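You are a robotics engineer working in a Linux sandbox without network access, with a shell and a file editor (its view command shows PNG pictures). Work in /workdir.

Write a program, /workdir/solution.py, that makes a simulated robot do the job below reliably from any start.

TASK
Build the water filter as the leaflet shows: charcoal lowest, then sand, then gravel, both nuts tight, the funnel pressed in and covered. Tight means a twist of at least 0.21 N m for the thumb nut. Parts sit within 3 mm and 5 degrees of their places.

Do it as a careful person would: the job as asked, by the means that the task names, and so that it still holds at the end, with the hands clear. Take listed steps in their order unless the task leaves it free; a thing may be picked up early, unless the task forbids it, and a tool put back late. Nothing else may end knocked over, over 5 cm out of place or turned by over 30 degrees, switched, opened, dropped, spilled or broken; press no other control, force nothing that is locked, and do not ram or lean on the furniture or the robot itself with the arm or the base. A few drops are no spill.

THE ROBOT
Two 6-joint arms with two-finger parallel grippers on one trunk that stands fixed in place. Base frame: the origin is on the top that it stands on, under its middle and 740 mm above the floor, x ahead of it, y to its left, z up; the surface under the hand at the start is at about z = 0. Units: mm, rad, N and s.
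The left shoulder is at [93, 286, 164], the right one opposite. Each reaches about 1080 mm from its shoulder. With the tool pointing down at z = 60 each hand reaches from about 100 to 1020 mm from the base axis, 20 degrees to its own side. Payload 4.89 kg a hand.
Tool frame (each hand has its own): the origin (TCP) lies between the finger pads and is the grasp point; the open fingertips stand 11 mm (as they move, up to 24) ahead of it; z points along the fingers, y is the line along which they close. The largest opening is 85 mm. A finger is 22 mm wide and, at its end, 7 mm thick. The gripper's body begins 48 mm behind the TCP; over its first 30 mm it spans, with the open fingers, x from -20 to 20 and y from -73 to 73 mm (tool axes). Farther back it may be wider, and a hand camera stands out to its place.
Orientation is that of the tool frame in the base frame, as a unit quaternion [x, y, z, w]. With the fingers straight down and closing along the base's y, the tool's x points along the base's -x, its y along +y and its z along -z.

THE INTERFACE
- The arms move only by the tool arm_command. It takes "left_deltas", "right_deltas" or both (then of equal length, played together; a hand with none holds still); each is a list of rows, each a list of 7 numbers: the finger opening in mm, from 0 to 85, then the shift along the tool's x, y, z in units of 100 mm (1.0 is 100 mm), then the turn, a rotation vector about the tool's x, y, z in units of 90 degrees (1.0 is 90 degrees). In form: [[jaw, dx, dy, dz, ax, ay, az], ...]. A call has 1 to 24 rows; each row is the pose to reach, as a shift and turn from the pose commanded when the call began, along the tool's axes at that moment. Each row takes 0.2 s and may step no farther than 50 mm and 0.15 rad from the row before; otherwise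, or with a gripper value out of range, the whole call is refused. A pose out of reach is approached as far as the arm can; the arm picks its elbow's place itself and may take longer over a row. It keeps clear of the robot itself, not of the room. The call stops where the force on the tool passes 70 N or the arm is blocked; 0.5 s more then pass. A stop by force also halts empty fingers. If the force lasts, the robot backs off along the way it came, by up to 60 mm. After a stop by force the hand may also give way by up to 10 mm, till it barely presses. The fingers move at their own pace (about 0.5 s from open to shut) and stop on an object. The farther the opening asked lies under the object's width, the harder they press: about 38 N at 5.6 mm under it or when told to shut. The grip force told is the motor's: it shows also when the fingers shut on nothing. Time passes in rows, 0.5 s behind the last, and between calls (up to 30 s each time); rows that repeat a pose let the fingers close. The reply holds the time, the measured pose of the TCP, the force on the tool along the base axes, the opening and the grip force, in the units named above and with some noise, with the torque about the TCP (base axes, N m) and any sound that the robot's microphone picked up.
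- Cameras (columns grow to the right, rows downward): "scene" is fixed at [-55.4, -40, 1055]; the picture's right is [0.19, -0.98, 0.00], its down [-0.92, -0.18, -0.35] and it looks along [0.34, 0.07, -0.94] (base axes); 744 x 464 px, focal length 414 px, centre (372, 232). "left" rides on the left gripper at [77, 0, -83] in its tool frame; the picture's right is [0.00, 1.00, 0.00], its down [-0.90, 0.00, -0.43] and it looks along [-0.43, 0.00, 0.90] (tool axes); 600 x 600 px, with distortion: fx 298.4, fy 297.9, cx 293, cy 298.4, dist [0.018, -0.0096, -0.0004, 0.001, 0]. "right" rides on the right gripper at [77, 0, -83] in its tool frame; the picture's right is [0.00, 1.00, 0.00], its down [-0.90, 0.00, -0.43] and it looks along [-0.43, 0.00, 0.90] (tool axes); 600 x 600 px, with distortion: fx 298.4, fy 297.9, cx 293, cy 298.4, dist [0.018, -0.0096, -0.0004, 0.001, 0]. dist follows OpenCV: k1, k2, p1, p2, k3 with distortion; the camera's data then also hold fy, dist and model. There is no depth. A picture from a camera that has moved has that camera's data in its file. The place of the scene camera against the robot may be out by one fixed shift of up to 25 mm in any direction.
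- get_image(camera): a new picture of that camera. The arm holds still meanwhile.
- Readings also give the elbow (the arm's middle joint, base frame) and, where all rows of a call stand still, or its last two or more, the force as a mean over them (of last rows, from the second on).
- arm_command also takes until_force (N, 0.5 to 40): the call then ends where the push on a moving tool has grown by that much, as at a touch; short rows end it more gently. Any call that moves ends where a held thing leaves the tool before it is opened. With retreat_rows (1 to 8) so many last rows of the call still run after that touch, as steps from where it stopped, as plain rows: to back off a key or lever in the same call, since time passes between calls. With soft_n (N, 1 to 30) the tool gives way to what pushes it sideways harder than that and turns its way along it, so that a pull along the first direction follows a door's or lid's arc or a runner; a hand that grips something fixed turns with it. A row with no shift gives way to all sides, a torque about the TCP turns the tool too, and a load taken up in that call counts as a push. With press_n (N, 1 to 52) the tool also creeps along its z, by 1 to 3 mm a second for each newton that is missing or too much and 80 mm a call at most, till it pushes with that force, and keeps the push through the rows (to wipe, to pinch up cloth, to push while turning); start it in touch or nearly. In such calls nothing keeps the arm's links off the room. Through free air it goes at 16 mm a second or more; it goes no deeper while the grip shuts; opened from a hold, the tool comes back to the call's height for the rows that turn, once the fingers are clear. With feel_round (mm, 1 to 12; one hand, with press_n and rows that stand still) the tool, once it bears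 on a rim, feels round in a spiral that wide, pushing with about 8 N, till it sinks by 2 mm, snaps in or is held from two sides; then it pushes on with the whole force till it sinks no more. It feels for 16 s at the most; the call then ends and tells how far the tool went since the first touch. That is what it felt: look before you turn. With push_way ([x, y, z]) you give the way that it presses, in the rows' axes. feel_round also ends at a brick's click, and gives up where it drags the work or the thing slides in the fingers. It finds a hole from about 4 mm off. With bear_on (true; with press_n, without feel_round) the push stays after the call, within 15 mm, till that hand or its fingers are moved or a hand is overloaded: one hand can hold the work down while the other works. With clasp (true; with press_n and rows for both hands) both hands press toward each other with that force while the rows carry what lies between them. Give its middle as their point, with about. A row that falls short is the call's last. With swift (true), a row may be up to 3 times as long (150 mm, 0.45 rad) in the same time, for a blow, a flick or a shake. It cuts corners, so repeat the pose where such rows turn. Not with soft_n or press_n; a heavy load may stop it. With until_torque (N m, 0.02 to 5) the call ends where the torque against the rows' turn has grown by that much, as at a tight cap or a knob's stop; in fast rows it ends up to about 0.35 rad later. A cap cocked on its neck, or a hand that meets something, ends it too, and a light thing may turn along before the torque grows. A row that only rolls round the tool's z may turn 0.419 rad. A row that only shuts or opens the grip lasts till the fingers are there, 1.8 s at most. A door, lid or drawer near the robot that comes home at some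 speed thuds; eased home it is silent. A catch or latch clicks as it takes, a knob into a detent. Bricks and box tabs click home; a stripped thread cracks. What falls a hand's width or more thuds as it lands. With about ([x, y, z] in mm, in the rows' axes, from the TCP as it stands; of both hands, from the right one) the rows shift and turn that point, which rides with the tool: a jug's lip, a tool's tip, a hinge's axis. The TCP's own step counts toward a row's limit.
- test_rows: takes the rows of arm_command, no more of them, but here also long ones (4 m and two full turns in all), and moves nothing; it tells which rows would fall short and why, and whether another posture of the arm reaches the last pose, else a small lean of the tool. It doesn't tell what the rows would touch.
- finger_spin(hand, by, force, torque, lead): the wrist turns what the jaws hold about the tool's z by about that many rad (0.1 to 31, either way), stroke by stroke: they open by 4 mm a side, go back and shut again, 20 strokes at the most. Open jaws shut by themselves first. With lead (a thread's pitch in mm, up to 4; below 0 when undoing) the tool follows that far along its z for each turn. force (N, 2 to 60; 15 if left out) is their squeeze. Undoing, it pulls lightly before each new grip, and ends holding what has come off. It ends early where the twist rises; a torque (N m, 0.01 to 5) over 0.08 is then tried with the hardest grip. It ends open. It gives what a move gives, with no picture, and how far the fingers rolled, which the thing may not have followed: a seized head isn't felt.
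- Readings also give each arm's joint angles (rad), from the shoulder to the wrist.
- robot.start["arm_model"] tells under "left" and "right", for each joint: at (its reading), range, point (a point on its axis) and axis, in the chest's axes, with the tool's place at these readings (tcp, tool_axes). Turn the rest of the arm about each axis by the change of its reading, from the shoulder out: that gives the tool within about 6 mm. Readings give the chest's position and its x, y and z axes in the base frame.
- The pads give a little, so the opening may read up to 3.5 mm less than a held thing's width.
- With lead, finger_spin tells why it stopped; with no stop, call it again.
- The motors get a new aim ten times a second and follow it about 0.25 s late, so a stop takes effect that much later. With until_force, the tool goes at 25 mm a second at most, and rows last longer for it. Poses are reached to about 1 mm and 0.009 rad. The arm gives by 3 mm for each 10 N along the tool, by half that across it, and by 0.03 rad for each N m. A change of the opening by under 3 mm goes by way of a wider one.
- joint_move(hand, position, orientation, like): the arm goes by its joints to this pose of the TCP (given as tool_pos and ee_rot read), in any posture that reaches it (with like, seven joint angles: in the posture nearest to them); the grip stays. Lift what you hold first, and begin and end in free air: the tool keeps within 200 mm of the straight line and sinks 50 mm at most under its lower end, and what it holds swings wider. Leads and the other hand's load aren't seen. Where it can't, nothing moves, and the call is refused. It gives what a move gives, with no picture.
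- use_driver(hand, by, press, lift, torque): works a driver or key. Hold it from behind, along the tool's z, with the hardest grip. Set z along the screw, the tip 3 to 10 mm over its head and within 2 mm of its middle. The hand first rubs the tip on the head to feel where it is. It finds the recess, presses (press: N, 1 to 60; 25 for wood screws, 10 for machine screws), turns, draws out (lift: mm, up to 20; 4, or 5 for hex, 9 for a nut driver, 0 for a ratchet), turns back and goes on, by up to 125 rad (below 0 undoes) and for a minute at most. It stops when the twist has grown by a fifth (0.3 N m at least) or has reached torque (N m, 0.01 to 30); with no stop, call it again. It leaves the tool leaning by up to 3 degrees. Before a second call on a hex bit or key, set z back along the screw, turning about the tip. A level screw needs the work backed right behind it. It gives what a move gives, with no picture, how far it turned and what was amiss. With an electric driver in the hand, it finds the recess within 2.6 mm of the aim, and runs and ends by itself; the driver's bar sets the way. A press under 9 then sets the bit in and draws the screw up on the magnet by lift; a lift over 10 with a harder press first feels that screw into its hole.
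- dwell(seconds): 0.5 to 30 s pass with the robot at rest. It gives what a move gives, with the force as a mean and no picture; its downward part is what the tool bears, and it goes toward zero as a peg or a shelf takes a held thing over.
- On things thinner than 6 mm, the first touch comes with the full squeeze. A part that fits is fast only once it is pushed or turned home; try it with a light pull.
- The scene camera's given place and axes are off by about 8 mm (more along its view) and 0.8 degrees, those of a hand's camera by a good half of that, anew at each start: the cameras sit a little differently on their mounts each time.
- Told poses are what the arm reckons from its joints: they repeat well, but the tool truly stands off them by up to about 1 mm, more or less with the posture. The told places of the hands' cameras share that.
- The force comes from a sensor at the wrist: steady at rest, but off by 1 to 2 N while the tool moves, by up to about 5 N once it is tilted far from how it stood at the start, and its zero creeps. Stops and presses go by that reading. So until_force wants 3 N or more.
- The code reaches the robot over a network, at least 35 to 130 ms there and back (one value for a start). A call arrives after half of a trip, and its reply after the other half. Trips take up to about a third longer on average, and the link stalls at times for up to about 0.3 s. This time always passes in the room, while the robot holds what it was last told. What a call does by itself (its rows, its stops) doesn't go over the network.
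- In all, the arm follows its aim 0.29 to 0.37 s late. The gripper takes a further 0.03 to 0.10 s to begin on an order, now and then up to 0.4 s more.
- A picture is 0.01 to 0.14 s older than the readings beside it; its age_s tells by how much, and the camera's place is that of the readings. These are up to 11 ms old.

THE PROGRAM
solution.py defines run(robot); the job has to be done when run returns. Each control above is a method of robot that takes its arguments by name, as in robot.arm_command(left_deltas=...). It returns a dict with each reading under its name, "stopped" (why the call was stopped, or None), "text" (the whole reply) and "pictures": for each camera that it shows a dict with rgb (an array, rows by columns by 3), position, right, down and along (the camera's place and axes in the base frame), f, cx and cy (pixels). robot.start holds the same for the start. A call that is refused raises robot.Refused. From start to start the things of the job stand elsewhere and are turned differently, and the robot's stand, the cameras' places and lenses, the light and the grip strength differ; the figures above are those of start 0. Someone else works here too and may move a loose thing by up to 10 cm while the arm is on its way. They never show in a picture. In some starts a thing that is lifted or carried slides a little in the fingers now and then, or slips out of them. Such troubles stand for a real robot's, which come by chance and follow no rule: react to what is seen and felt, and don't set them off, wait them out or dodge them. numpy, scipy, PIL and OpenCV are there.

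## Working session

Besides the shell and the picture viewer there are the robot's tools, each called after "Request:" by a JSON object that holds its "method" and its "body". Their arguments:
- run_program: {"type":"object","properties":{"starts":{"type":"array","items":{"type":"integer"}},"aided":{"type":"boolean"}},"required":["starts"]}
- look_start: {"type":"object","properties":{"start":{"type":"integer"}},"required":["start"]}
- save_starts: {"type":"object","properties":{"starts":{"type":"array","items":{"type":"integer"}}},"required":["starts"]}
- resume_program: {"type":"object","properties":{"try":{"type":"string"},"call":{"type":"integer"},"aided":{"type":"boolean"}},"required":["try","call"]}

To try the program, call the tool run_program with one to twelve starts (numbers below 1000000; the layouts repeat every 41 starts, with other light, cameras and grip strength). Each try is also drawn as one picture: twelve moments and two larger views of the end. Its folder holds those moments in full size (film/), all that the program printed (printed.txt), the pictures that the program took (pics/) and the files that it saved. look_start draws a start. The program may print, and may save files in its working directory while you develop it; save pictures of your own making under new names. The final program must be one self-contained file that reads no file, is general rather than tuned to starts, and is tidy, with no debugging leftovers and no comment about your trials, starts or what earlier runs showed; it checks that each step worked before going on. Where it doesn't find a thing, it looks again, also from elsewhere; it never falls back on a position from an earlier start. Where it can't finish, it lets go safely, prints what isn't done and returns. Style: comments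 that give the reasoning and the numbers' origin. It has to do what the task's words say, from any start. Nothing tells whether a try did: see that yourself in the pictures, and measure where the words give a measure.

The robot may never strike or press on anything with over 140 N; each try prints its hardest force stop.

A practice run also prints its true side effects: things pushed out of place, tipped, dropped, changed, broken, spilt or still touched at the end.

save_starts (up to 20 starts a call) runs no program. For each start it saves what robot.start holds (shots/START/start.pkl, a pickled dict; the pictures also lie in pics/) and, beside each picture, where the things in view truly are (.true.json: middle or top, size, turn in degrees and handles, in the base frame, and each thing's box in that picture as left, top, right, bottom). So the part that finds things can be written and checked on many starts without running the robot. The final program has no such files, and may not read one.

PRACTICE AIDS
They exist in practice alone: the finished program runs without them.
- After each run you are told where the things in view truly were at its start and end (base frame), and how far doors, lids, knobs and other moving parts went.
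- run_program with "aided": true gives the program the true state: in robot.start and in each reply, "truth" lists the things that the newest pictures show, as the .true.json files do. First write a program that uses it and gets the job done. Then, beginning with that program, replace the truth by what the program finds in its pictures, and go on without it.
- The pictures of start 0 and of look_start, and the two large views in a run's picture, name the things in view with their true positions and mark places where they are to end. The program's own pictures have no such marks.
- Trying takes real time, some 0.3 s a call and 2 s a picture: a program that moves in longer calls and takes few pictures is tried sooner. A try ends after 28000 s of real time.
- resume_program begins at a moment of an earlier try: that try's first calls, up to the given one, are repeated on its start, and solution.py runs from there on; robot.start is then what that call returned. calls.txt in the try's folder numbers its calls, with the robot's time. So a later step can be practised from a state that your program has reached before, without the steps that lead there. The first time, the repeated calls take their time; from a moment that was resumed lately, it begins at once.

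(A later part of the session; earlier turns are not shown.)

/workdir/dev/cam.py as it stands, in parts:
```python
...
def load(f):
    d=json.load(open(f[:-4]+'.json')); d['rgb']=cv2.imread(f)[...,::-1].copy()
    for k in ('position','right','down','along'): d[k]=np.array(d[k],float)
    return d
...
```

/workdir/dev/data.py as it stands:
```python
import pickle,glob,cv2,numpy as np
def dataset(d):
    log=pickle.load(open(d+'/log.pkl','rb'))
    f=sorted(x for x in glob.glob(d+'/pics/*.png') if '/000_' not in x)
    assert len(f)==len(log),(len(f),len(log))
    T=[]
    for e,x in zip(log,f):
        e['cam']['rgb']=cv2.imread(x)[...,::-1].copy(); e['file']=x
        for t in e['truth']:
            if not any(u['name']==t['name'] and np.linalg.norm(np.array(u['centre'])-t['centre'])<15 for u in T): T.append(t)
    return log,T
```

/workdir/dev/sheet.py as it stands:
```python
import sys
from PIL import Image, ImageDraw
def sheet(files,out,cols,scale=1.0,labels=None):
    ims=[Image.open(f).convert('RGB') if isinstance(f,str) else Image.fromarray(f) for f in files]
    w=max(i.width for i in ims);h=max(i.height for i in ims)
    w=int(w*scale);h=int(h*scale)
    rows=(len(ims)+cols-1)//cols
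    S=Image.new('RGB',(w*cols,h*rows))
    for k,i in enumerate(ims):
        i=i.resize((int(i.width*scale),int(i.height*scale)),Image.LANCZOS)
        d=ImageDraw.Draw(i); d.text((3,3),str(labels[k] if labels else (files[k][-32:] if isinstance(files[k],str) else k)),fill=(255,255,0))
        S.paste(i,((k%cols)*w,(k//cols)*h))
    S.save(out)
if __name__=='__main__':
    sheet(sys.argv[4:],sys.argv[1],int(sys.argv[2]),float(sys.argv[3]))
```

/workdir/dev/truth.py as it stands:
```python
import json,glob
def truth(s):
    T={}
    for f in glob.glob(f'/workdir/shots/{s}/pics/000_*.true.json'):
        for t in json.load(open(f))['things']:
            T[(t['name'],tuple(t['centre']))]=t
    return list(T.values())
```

View /workdir/view/a.png

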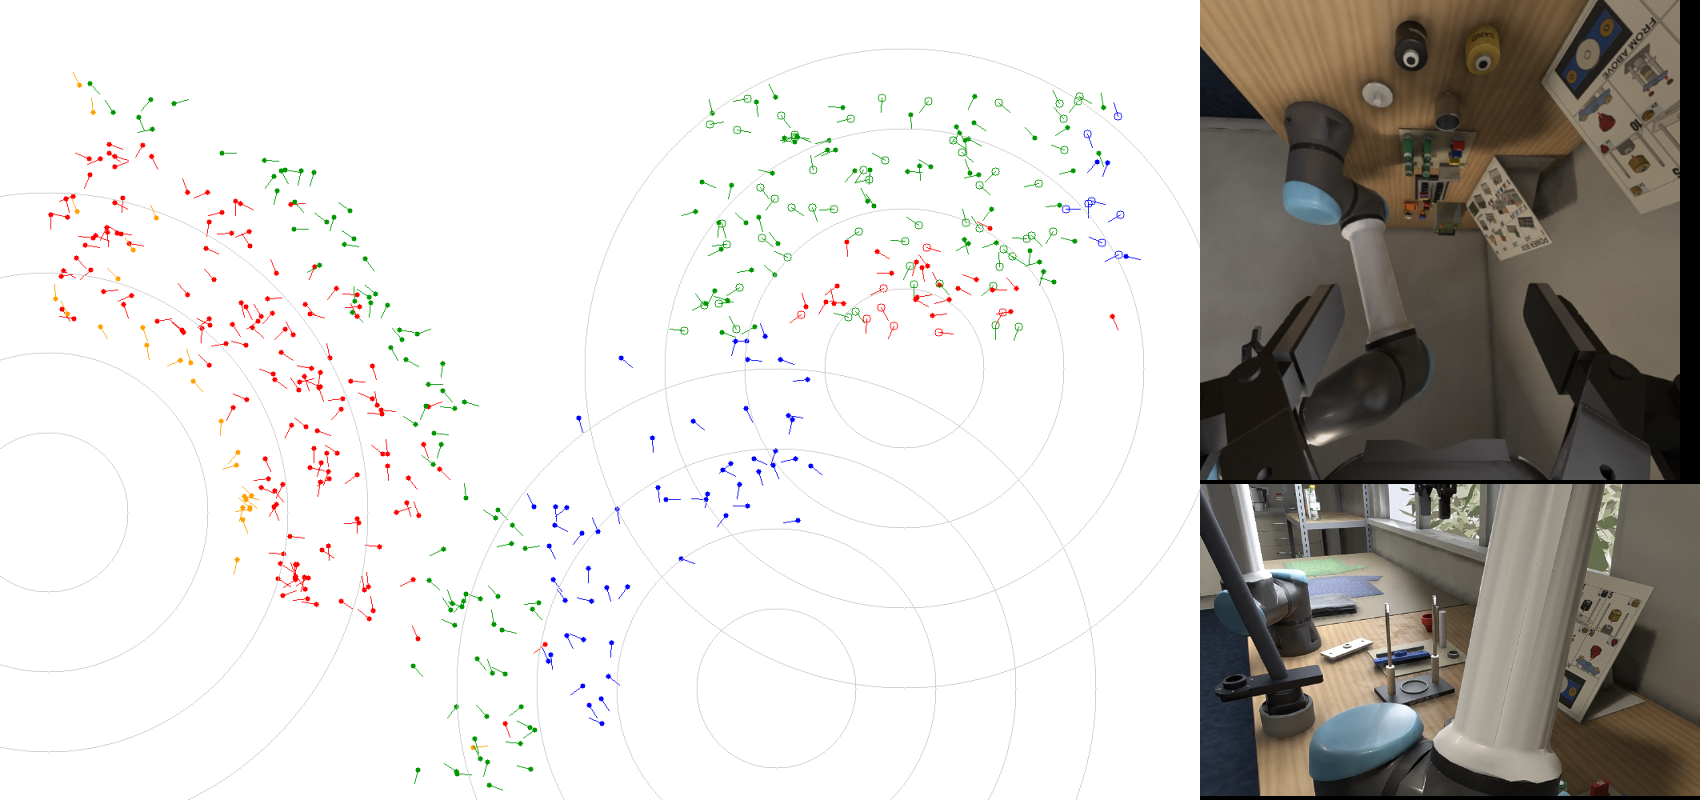

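```bash
cd /workdir
mkdir -p src; cat > src/10_geom.py <<'E'
import itertools
import math

import cv2
import numpy as np
from scipy import ndimage
from scipy.optimize import least_squares
from scipy.spatial.transform import Rotation

# ---------------------------------------------------------------------------------------------
# Poses are 4 x 4 matrices; lengths are in mm and angles in rad.
# ---------------------------------------------------------------------------------------------

UP = np.array([0.0, 0.0, 1.0])
DEG = math.pi / 180


def pose(position=(0, 0, 0), rotation=None):
    T = np.eye(4)
    T[:3, 3] = position
    if rotation is not None:
        T[:3, :3] = rotation
    return T


def shift(x, y, z):
    return pose((x, y, z))


def turn(x, y, z):
    """The pose that turns by the rotation vector (x, y, z)."""
    return pose(rotation=cv2.Rodrigues(np.array([x, y, z], float))[0])


def inverse(T):
    return pose(-T[:3, :3].T @ T[:3, 3], T[:3, :3].T)


def apply(T, points):
    return np.asarray(points) @ T[:3, :3].T + T[:3, 3]


def rotvec(T):
    return Rotation.from_matrix(T[:3, :3]).as_rotvec()


def twist(v):
    """The pose for a shift v[:3] and a rotation vector v[3:]."""
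    return shift(*v[:3]) @ turn(*v[3:])


def norm(v):
    return np.linalg.norm(v, axis=-1)


def unit(v):
    return v / np.maximum(norm(v), 1e-9)[..., None]


def angle_between(a, b):
    return math.acos(np.clip(unit(np.asarray(a)) @ unit(np.asarray(b)), -1, 1))


def heading(T):
    return math.atan2(T[1, 0], T[0, 0])


def wrap(angle, period=2 * math.pi):
    return (angle + period / 2) % period - period / 2


def swing(a, b):
    """The smallest turn that takes direction a to direction b."""
    axis = np.cross(a, b)
    return turn(*unit(axis) * angle_between(a, b))


def downward(x, y, z, yaw=0.0, lean=0.0):
    """A tool that points down; its camera looks toward yaw, and lean tips the fingers that way."""
    return shift(x, y, z) @ turn(0, 0, yaw) @ turn(0, math.pi - lean, 0)


E
cat > src/20_shapes.py <<'E'
# ---------------------------------------------------------------------------------------------
# Solids. Each gives a signed distance (for hiding and collisions), points on its skin, and the
# edges that a camera sees as rows of (point, tangent, normal of one face, normal of the other).
# ---------------------------------------------------------------------------------------------

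def spaced(a, b, step):
    n = max(1, round(float(norm(np.subtract(b, a))) / step))
    return np.linspace(a, b, 2 * n + 1)[1::2]


def circle(radius, z, normals=((0, 1), (0, 1)), at=(0, 0)):
    """A circular edge; the faces' normals are given as (radial, axial)."""
    a = np.linspace(0, 2 * math.pi, max(14, round(radius * 1.6)), endpoint=False)
    out = np.stack([np.cos(a), np.sin(a), 0 * a], 1)
    faces = [out * radial + UP * axial for radial, axial in normals]
    return np.stack([out * radius + (*at, z), np.cross(UP, out), *faces], 1)


class Box:
    def __init__(self, low, high, frame=np.eye(4), step=5.0):
        self.half = (np.array(high, float) - low) / 2
        self.frame = frame @ pose(self.half + low)
        self.back = inverse(self.frame)
        self.step = step

    def distance(self, points):
        q = np.abs(apply(self.back, points)) - self.half
        return norm(np.maximum(q, 0)) + np.minimum(q.max(-1), 0)

    def skin(self):
        axes = [np.linspace(-h, h, math.ceil(2 * h / self.step) + 1) for h in self.half]
        grid = np.stack(np.meshgrid(*axes), -1).reshape(-1, 3)
        return apply(self.frame, grid[(np.abs(grid) > self.half - 1e-6).any(1)])

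    def edges(self, faces=(1, -1)):
        """The rims of the top (1) and bottom (-1) faces."""
        rows = []
        for up, (i, j), side in itertools.product(faces, ((0, 1), (1, 0)), (1, -1)):
            along, out = np.eye(3)[i], np.eye(3)[j] * side
            middle = (out + UP * up) * self.half
            for p in spaced(middle - along * self.half, middle + along * self.half, self.step):
                rows.append([p, along, out, UP * up])
        rows = np.array(rows) @ self.frame[:3, :3].T
        rows[:, 0] += self.frame[:3, 3]
        return rows


class Lathe:
    """A turned solid. The profile runs (radius, z) outward along the foot and back over the top."""
    GRAIN = 0.25

    def __init__(self, profile, at=(0, 0)):
        self.profile = np.array(profile, float)
        self.at = np.array([*at, 0.0])
        run = unit(np.roll(self.profile, -1, 0) - self.profile)
        self.normals = np.stack([run[:, 1], -run[:, 0]], 1)
        self.low = np.array([0, self.profile[:, 1].min() - 3])
        self.high = self.profile.max(0) + 3
        solid = np.zeros(((self.high - self.low) / self.GRAIN + 2).astype(int)[::-1], np.uint8)
        cv2.fillPoly(solid, [np.round((self.profile - self.low) / self.GRAIN).astype(np.int32)], 1)
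        outside, inside = (ndimage.distance_transform_edt(m) for m in (1 - solid, solid))
        self.table = self.GRAIN * (outside - np.maximum(inside - 1, 0))

    def distance(self, points):
        p = points - self.at
        q = np.stack([np.hypot(p[..., 0], p[..., 1]), p[..., 2]], -1)
        near = np.clip(q, self.low, self.high)
        cell = np.round((near - self.low) / self.GRAIN).astype(int)
        return self.table[cell[..., 1], cell[..., 0]] + norm(q - near)

    def skin(self):
        rings = [p for a, b in zip(self.profile, np.roll(self.profile, -1, 0))
                 for p in (a, *spaced(a, b, 6.0)) if p[0] > 2]
        return np.concatenate([circle(r, z)[:, 0] for r, z in rings]) + self.at

    def edges(self, *corners):
        """The circles at these corners of the profile."""
        return np.concatenate([circle(*self.profile[i], self.normals[[i - 1, i]], self.at[:2])
                               for i in corners])

    def flanks(self, *sides):
        """Rows of (x, y, radius, z, radial normal, axial normal) along these sides of the profile."""
        return np.array([[*self.at[:2], *p, *self.normals[i]] for i in sides
                         for p in spaced(self.profile[i], self.profile[i + 1], 4.0)])


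class Shape:
    """Solids with the edges and round flanks by which a camera knows them."""

    def __init__(self, solids, edges=(), flanks=()):
        self.solids = solids
        self.edges = np.concatenate([np.zeros((0, 4, 3)), *edges]).astype(np.float32)
        self.flanks = np.concatenate([np.zeros((0, 6)), *flanks]).astype(np.float32)
        self.skin = np.concatenate([s.skin() for s in solids])
        self.middle = (self.skin.min(0) + self.skin.max(0)) / 2
        self.reach = float(norm(self.skin - self.middle).max())

    def distance(self, points):
        return np.min([s.distance(points) for s in self.solids], 0)

    def outline(self, eyes, stride=1):
        """Points, tangents and whether they face the eye, each (eyes, points), in the shape's frame."""
        eyes = eyes.astype(np.float32)
        p, t, first, second = self.edges[::stride].transpose(1, 0, 2)
        facing = np.maximum(eyes @ first.T - (p * first).sum(1), eyes @ second.T - (p * second).sum(1))
        points = [np.broadcast_to(p, (len(eyes), *p.shape))]
        tangents = [np.broadcast_to(t, points[0].shape)]
        seen = [facing > 0]
        if len(self.flanks):
            x, y, r, z, radial, axial = self.flanks[::stride].T
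            dx, dy = eyes[:, :1] - x, eyes[:, 1:2] - y
            away = np.hypot(dx, dy) + 1e-6
            # On a flank's outline the line of sight grazes the surface.
            cos = (r - axial / radial * (eyes[:, 2:] - z)) / away
            sin = np.sqrt(np.maximum(1 - cos * cos, 0))
            for s in (sin, -sin):
                ux, uy = (dx * cos - dy * s) / away, (dy * cos + dx * s) / away
                points.append(np.stack([x + r * ux, y + r * uy, z + 0 * ux], -1))
                tangents.append(np.stack([-axial * ux, -axial * uy, radial + 0 * ux], -1))
                seen.append(np.abs(cos) < 0.9)
        return tuple(np.concatenate(v, 1) for v in (points, tangents, seen))

    def hides(self, points, eye):
        """Which of the points lie behind this shape; all in the shape's frame."""
        way = unit(eye - points)
        middle = ((self.middle - points) * way).sum(1)
        near = (norm(points + way * middle[:, None] - self.middle) < self.reach) & (middle > -self.reach)
        hidden = np.zeros(len(points), bool)
        if near.any():
            steps = np.arange(-self.reach, self.reach, 2.5) + middle[near, None]
            steps = np.clip(steps, 1.5, norm(eye - points[near])[:, None] - 30)
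            probes = points[near, None] + way[near, None] * steps[..., None]
            hidden[near] = (self.distance(probes) < -0.3).any(1)
        return hidden


def turned(profile, corners, sides, *marks):
    body = Lathe(profile)
    return Shape([body], [body.edges(*corners), *marks], [body.flanks(*sides)])


# The parts' measures, taken from close pictures and the jaws' readings. A part's frame has its
# origin in the middle of its foot and z along its axis; a plate's x runs along its length.
ROD_X, ROD_TOP = 55.0, 223.0
CUP = turned([(0, 0), (27, 0), (27, 52), (24, 52), (24, 3), (0, 3)], (1, 2, 3), (1,))
CARTRIDGE = turned([(0, 8), (12.5, 8), (12.5, 0), (26, 0), (26, 36), (12, 36), (12, 42), (0, 43)],
                   (2, 3, 4, 6), (3,), circle(7, 43))
SLEEVE = turned([(4.7, 0), (10, 0), (10, 108.5), (4.7, 108.5)], (0, 1, 2, 3), (1,))
NUT = turned([(4.1, 0), (8, 0), (8, 5), (15, 5), (15, 15), (4.1, 15)], (0, 1, 3, 4, 5), (3,))
FUNNEL = turned([(8, 0), (12, 0), (12, 10), (16, 10), (16, 14), (29, 32), (29, 52), (25.5, 52),
                 (25.5, 33), (8, 12)], (1, 3, 5, 6, 7), (1, 4, 5))
LID = turned([(0, 0), (25, 0), (25, 8), (29.5, 8), (29.5, 12), (8, 12), (8, 27), (0, 27)],
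             (1, 3, 4, 6), (5,))


def plate(bottom, top, bosses, edges):
    slab = Box((-72, -27, bottom), (72, 27, top))
    holes = [circle(5, z, ((0, up), (0, up)), (x, 0))
             for x in (-ROD_X, ROD_X) for z, up in ((top, 1), (bottom, -1))]
    return Shape([slab, *bosses], [slab.edges(), *holes, *edges])


NIPPLE = Lathe([(0, 0), (10, 0), (10, 9), (12, 17), (12, 23), (0, 24)])
COLLAR = Lathe([(12.5, 0), (16, 0), (16, 19), (12.5, 19)])
SPOUT_PLATE = plate(9, 17, [NIPPLE],
                    [NIPPLE.edges(1, 4), circle(7, 24), circle(6, 0, ((0, -1), (0, -1)))])
TOP_PLATE = plate(0, 8, [COLLAR], [COLLAR.edges(0, 2, 3)])

SOLE = Box((-80, -50, 0), (80, 50, 12))
RING = Lathe([(28.5, 12), (32, 12), (32, 16), (28.5, 16)])
RODS = [Lathe([(0, 12), (9, 12), (9, 80), (4, 80), (4, 220), (2.5, ROD_TOP), (0, ROD_TOP)], (x, 0))
        for x in (-ROD_X, ROD_X)]
STAND = Shape([SOLE, RING, *RODS],
              [SOLE.edges(), RING.edges(2, 3), *(r.edges(2, 5) for r in RODS)],
              [r.flanks(1, 3) for r in RODS])

# The parts holder is a board with two rails and a ring; the leaflet is an A3 card that leans back.
BOARD = Box((-95, -120, 0), (95, 120, 5), step=8.0)
RAILS = [Box((x - 4, -105, 5), (x + 4, 35, 17)) for x in (-32, 32)]
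SOCKET = Lathe([(12.5, 5), (16, 5), (16, 17), (12.5, 17)], (60, 85))
HOLDER = Shape([BOARD, *RAILS, SOCKET], [b.edges((1,)) for b in (BOARD, *RAILS)] + [SOCKET.edges(2, 3)])
CARD = Box((-210, 0, -2), (210, 297, 0), turn(63 * DEG, 0, 0), step=12.0)
LEAFLET = Shape([CARD, Box((-200, 5, 0), (200, 193, 3), step=16.0)], [CARD.edges((1,))])


def tip_reach(opening):
    """How far the fingertips stand ahead of the TCP: they swing on 57.5 mm links, from 11 to 24."""
    return 11 - 43.6 + math.sqrt(57.5 ** 2 - (opening / 2 - 5) ** 2)


def bar(a, b, thickness, width):
    """A link of the gripper between two (y, z) points."""
    length = math.dist(a, b)
    frame = shift(0, *a) @ turn(math.atan2(b[1] - a[1], b[0] - a[0]), 0, 0)
    return Box((-width / 2, 0, -thickness / 2), (width / 2, length, thickness / 2), frame, 12.0)


WRIST = Lathe([(0, -190), (39, -190), (39, -95), (0, -95)])
HOUSING = [WRIST, Box((-20, -40, -100), (20, 40, -48), step=12.0),
           Box((-57, -16, -120), (-33, 16, -77), step=12.0),
           Box((63, -14, -114), (93, 14, -77), step=12.0),
           Box((0, -10, -6), (34, 10, 6), shift(36, 0, -120) @ turn(0, -25 * DEG, 0), 12.0)]


def gripper(opening, known={}):
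    """The hand in its tool frame, from the robot's description and pictures by the other hand."""
    opening = round(opening)
    if opening not in known:
        y, z = opening / 2, tip_reach(opening)
        knee = (63 + 10 * (opening / 85) ** 2 - 6, -62 - 14 * opening / 85)
        solids = list(HOUSING)
        for s in (1, -1):
            solids += [bar((s * (y + 4.5), z - 12), (s * (y + 4.5), z), 9, 22),
                       bar((s * (y + 7.5), z - 42), (s * (y + 7.5), z - 12), 15, 22),
                       bar((s * (y + 9), z - 39), (s * 13, -74), 12, 39),
                       bar((s * (y + 24), z - 40), (s * knee[0], knee[1] - 5), 13, 29)]
        known[opening] = Shape(solids)
    return known[opening]


E
cat > src/30_vision.py <<'E'
# ---------------------------------------------------------------------------------------------
# Vision: a shape's edges are projected into the hand cameras' pictures and laid on their edges.
# ---------------------------------------------------------------------------------------------

def camera_pose(picture):
    axes = np.stack([picture['right'], picture['down'], picture['along']], 1)
    return pose(picture['position'], Rotation.from_matrix(axes).as_matrix())


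class Lens:
    """A hand camera. 'told' is its given place on the tool, 'mount' the calibrated one."""

    def __init__(self, picture, tool):
        self.told = inverse(tool) @ camera_pose(picture)
        self.mount = self.told.copy()
        self.focal = np.array([picture['f'], picture.get('fy', picture['f'])], np.float32)
        self.centre = np.array([picture['cx'], picture['cy']], np.float32)
        self.size = picture['rgb'].shape[1::-1]
        K = np.array([[self.focal[0], 0, self.centre[0]], [0, self.focal[1], self.centre[1]], [0, 0, 1]])
        dist = np.array(picture.get('dist', np.zeros(5)), float)
        self.maps = cv2.initUndistortRectifyMap(K, dist, None, K, self.size, cv2.CV_32FC1)

    def pixels(self, points):
        """Pixels of points in the camera's frame."""
        return points[..., :2] / np.maximum(points[..., 2:], 1) * self.focal + self.centre


class View:
    """One picture, freed of distortion, with the tool's pose when it was taken."""

    def __init__(self, lens, picture, opening):
        self.lens, self.opening = lens, opening
        self.tool = camera_pose(picture) @ inverse(lens.told)
        raw = np.asarray(picture['rgb'], np.float32)
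        rgb = cv2.remap(raw, *lens.maps, cv2.INTER_CUBIC, borderMode=cv2.BORDER_REPLICATE)
        self.rgb = cv2.GaussianBlur(np.clip(rgb, 0, 255), (0, 0), 0.6)
        self.clear = self._clear_of_hand()
        self.field = self._edge_field() * self.clear

    def _clear_of_hand(self):
        clear = np.zeros(self.rgb.shape[:2], np.uint8)
        clear[4:-4, 4:-4] = 1
        for solid in gripper(self.opening).solids:
            points = apply(inverse(self.lens.mount), solid.skin())
            points = points[points[:, 2] > 20]
            if len(points) > 2:
                cv2.fillConvexPoly(clear, cv2.convexHull(self.lens.pixels(points).astype(np.int32)), 0)
        return cv2.erode(clear, np.ones((7, 7), np.uint8)) > 0

    def _edge_field(self):
        """Edge directions as doubled angles: length 1 at a clear edge, 0 where there is none."""
        level = np.log(cv2.GaussianBlur(self.rgb, (0, 0), 0.6) + 20)
        gradient = (cv2.Sobel(level, -1, 1, 0) + 1j * cv2.Sobel(level, -1, 0, 1)) / 8
        square = (gradient ** 2).mean(2)
        parts = (square.real, square.imag, (np.abs(gradient) ** 2).mean(2))
        real, imag, power = (cv2.GaussianBlur(p, (0, 0), 0.9) for p in parts)
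        # Wood grain and shadows change by under 3 % a pixel; a part's edge changes by more.
        return ((real + 1j * imag) / (power + 0.03 ** 2)).astype(np.complex64)

    @property
    def camera(self):
        return self.tool @ self.lens.mount

    def pixels(self, points):
        return self.lens.pixels(apply(inverse(self.camera), points))

    def cells(self, pixels):
        column, row = (np.clip(pixels[..., i] + 0.5, 0, self.lens.size[i] - 1).astype(np.intp)
                       for i in (0, 1))
        return row, column

    def shows(self, points):
        return self.clear[self.cells(self.pixels(points))]

    def colours(self, points):
        return self.rgb[self.cells(self.pixels(points))]


def rough_scores(shape, attitude, offsets, view, count=48):
    """How well the shape's edges agree with the picture at each offset; NaN where out of sight."""
    to_camera = inverse(view.camera)
    rotation = (to_camera[:3, :3] @ attitude[:3, :3]).astype(np.float32)
    stride = max(1, (len(shape.edges) + 2 * len(shape.flanks)) // count)
    scores = np.full(len(offsets), np.nan, np.float32)
    shown = np.flatnonzero(view.shows(offsets + apply(attitude, shape.middle)))
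    for chunk in np.array_split(shown, len(shown) // 2000 + 1):
        origins = apply(to_camera, offsets[chunk] + attitude[:3, 3]).astype(np.float32)
        points, tangents, facing = shape.outline(-origins @ rotation, stride)
        points, tangents = points @ rotation.T + origins[:, None], tangents @ rotation.T
        run = tangents[..., :2] * points[..., 2:] - points[..., :2] * tangents[..., 2:]
        run = run[..., 0] + 1j * run[..., 1]
        cells = view.cells(view.lens.pixels(points))
        agree = -(view.field[cells] * run.conj() / (run + 1e-6)).real
        counted = (facing & view.clear[cells]).sum(1)
        enough = counted > 0.55 * facing.sum(1)
        scores[chunk] = np.where(enough, (agree * facing).sum(1) / np.maximum(counted, 1), np.nan)
    return scores


class Thing:
    """A shape at a pose. 'score' is the share of its visible edges that the pictures bore out."""

    def __init__(self, shape, where, score=0.0):
        self.shape, self.pose, self.score = shape, where, score

    @property
    def middle(self):
        return apply(self.pose, self.shape.middle)

    def skin(self):
        return apply(self.pose, self.shape.skin)

    def distance(self, points):
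        return self.shape.distance(apply(inverse(self.pose), points))


def visible_edges(thing, view, others):
    """The thing's edge points and tangents, in its own frame, that nothing hides in this view."""
    eye = view.camera[:3, 3]
    points, tangents, seen = (v[0] for v in thing.shape.outline(apply(inverse(thing.pose), eye)[None]))
    world = apply(thing.pose, points)
    pixels = view.pixels(world)
    seen = seen & ((pixels > 5) & (pixels < np.subtract(view.lens.size, 6))).all(1)
    for cover in (thing, Thing(gripper(view.opening), view.tool), *others):
        back = inverse(cover.pose)
        seen[seen] = ~cover.shape.hides(apply(back, world[seen]), apply(back, eye))
    return points[seen], tangents[seen]


def edge_offsets(where, points, tangents, view, span):
    """For each edge point: how many pixels off the picture's edge lies, how clear that edge is,
    and how the point moves across the edge with a twist of the thing."""
    to_camera = inverse(view.camera) @ where
    p, t = apply(to_camera, points), tangents @ to_camera[:3, :3].T
    along = unit(t[:, :2] * p[:, 2:] - p[:, :2] * t[:, 2:])
    across = along[:, ::-1] * (1, -1)
    steps = np.arange(-span - 1, span + 1.01, 0.5)
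    line = view.lens.pixels(p)[:, None] + across[:, None] * steps[:, None]
    strips = [cv2.remap(view.rgb, (line + along[:, None] * side).astype(np.float32), None,
                        cv2.INTER_LINEAR, borderMode=cv2.BORDER_REPLICATE) for side in (-1, 0, 1)]
    profile = sum(strips) / 3
    slope = norm(profile[:, 2:] - profile[:, :-2]) / math.sqrt(3)
    sideways = norm(strips[2] - strips[0])[:, 2:-2] / (2 * math.sqrt(3))
    before, here, after = slope[:, :-2], slope[:, 1:-1], slope[:, 2:]
    contrast = np.maximum(here - sideways, 0) / (profile[:, 2:-2].mean(2) + 30)
    clearness = contrast ** 2 / (contrast ** 2 + 0.035 ** 2) * ((here >= before) & (here > after))
    best = (clearness * np.exp(-(steps[2:-2] / span) ** 2)).argmax(1)
    pick = np.arange(len(p)), best
    bend = np.minimum(before[pick] + after[pick] - 2 * here[pick], -1e-3)
    offset = steps[2:-2][best] + np.clip(0.25 * (before[pick] - after[pick]) / bend, -0.25, 0.25)
    pull = across * view.lens.focal / p[:, 2:]
    pull = np.column_stack([pull, -(pull * p[:, :2]).sum(1) / p[:, 2]]) @ to_camera[:3, :3]
    return offset, clearness[pick], np.hstack([pull, np.cross(points, pull)])


def fit(thing, views, slack, others=(), spans=(4, 3, 2, 1.5)):
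    """The thing moved onto the pictures' edges. slack is how far it may plausibly be off, as a
    twist in its own frame; spans are the widths of the search, in pixels, round by round."""
    where = thing.pose
    stiffness = 1 / np.square(slack)
    agreement = []
    for span in spans:
        moved = Thing(thing.shape, where)
        edges = [(view, *visible_edges(moved, view, others)) for view in views]
        edges = [e for e in edges if len(e[1]) >= 12]
        for _ in range(3):
            drift = inverse(thing.pose) @ where
            H, g = np.diag(stiffness), -stiffness * np.append(drift[:3, 3], rotvec(drift))
            agreement = []
            for view, points, tangents in edges:
                offset, clearness, J = edge_offsets(where, points, tangents, view, span)
                weight = 2 * clearness / (1 + (offset / (0.4 * span)) ** 2)
                H, g = H + J.T @ (J * weight[:, None]), g + J.T @ (weight * offset)
                agreement.append(np.mean(clearness * np.exp(-(offset / 1.2) ** 2)))
            where = where @ twist(np.linalg.solve(H, g))
    # An arm or an unknown thing may hide it in some views, so the worst third does not count.
    best = sorted(agreement)[len(agreement) // 3:]
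    return Thing(thing.shape, where, float(np.mean(best)) if best else 0.0)


E
cat > dev/build.sh <<'E'
#!/bin/bash
cd /workdir; cat src/*.py > dev/sol.py
E
chmod +x dev/build.sh; dev/build.sh
cat > dev/tools.py <<'E'
import sys; sys.path.insert(0,'/workdir/dev')
import pickle,glob,time,re,json,os
from sol import *
from data import dataset
from sheet import sheet
SH={'filter stand':STAND,'steel cup':CUP,'spacer sleeve':SLEEVE,'spout plate':SPOUT_PLATE,'top plate':TOP_PLATE,'charcoal cartridge':CARTRIDGE,'sand cartridge':CARTRIDGE,'gravel cartridge':CARTRIDGE,'funnel lid':LID,'thumb nut':NUT,'funnel':FUNNEL,'parts holder':HOLDER,'leaflet':LEAFLET}
def lenses(start):
    d=pickle.load(open(f'/workdir/shots/{start}/start.pkl','rb')); L={}
    for h in ('left','right'):
        L[h]=Lens(d['pictures'][h],pose(d[h+'_tool_pos'],Rotation.from_matrix(np.array(d['arm_model'][h]['tool_axes']).T).as_matrix()))
    return L
def load_set(d):
    log,T=dataset(d); L=lenses(int(d.split('start')[-1]))
    V=[View(L[e['hand']],e['cam'],85) for e in log]
    for v,e in zip(V,log): v.tag=e['tag']; v.hand=e['hand']
    return L,V,T
def tpose(t):
    s=SH[t['name']]
    if t['name']=='leaflet': return shift(*t['centre'][:2],0)@turn(0,0,t['yaw']*DEG)@shift(0,-96,0)
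    return shift(*t['centre'][:2],t['centre'][2]-t['size'][2]/2 if t['tilt'] else t['foot_top_z'][0])@turn(0,0,t['yaw']*DEG)
def crop(view,things,centre,size,px=300,others=()):
    c=view.pixels(np.array(centre,float)); d=apply(inverse(view.camera),np.array(centre,float))[2]
    s=px/(size*298/d)
    M=np.array([[s,0,px/2-s*c[0]],[0,s,px/2-s*c[1]]])
    im=cv2.warpAffine(view.rgb,M,(px,px),flags=cv2.INTER_CUBIC)
    im=(255*np.clip(im/np.percentile(im,99.5),0,1)**0.8).astype(np.uint8)
    for t in things:
        p,_=visible_edges(t,view,others)
        for q in view.pixels(apply(t.pose,p)):
            q=M@[*q,1]; cv2.circle(im,(int(round(q[0])),int(round(q[1]))),1,(0,255,0),-1)
    return im
E
python3 - <<'E'
import sys; sys.path.insert(0,'dev')
from tools import *
import cam
L=lenses(2)
def V(f,w=85):
    return View(L['left' if 'left' in f else 'right'],cam.load(f),w)
P='runs/005_start2/pics/'
from truth import truth
T={t['name']:t for t in truth(2)}
J=[('022_right','gravel cartridge',90),('022_right','funnel lid',90),('022_right','thumb nut',50),('035_right','steel cup',90),('049_left','funnel',90),('043_left','spout plate',170),('049_left','top plate',170),('047_left','spacer sleeve',140),('029_right','filter stand',300),('035_right','filter stand',200),('047_left','parts holder',320),('018_right','leaflet',560)]
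ims=[]
for f,n,s in J:
    v=V(P+f+'.png'); t=T[n]
    if n=='thumb nut': t=dict(t,centre=[416,-179,8])
    t0=time.time(); th=fit(Thing(SH[n],tpose(t)),[v],(5,5,2,.01,.01,.05),spans=(8,6,4,3,2)); print(n,round(th.score,2),(th.pose[:3,3]-tpose(t)[:3,3]).round(1),round(time.time()-t0,2))
    ims.append(crop(v,[th],th.middle,s,440))
sheet(ims,'view/a.png',4)
E
```

```text
gravel cartridge 0.49 [-3.4 -0.3  1.4] 0.06
funnel lid 0.65 [-2.  -1.3 -0.6] 0.09
thumb nut 0.77 [-0.6 -0.4 -0.4] 0.06
steel cup 0.61 [-4.2 -0.3  1.6] 0.07
funnel 0.83 [-2.7 -3.6  0. ] 0.08
spout plate 0.77 [-2.2 -3.4  0.2] 0.12
top plate 0.75 [-2.6 -2.8 -0.2] 0.16
spacer sleeve 0.6 [-2.3 -3.4 -0.7] 0.08
filter stand 0.64 [-6.3  0.2  4.5] 0.31
filter stand 0.53 [-2.6  0.2  0.4] 0.28
parts holder 0.43 [-3.1 -2.5 -1.2] 0.19
leaflet 0.88 [-3.  -0.9 -1.8] 0.11
```

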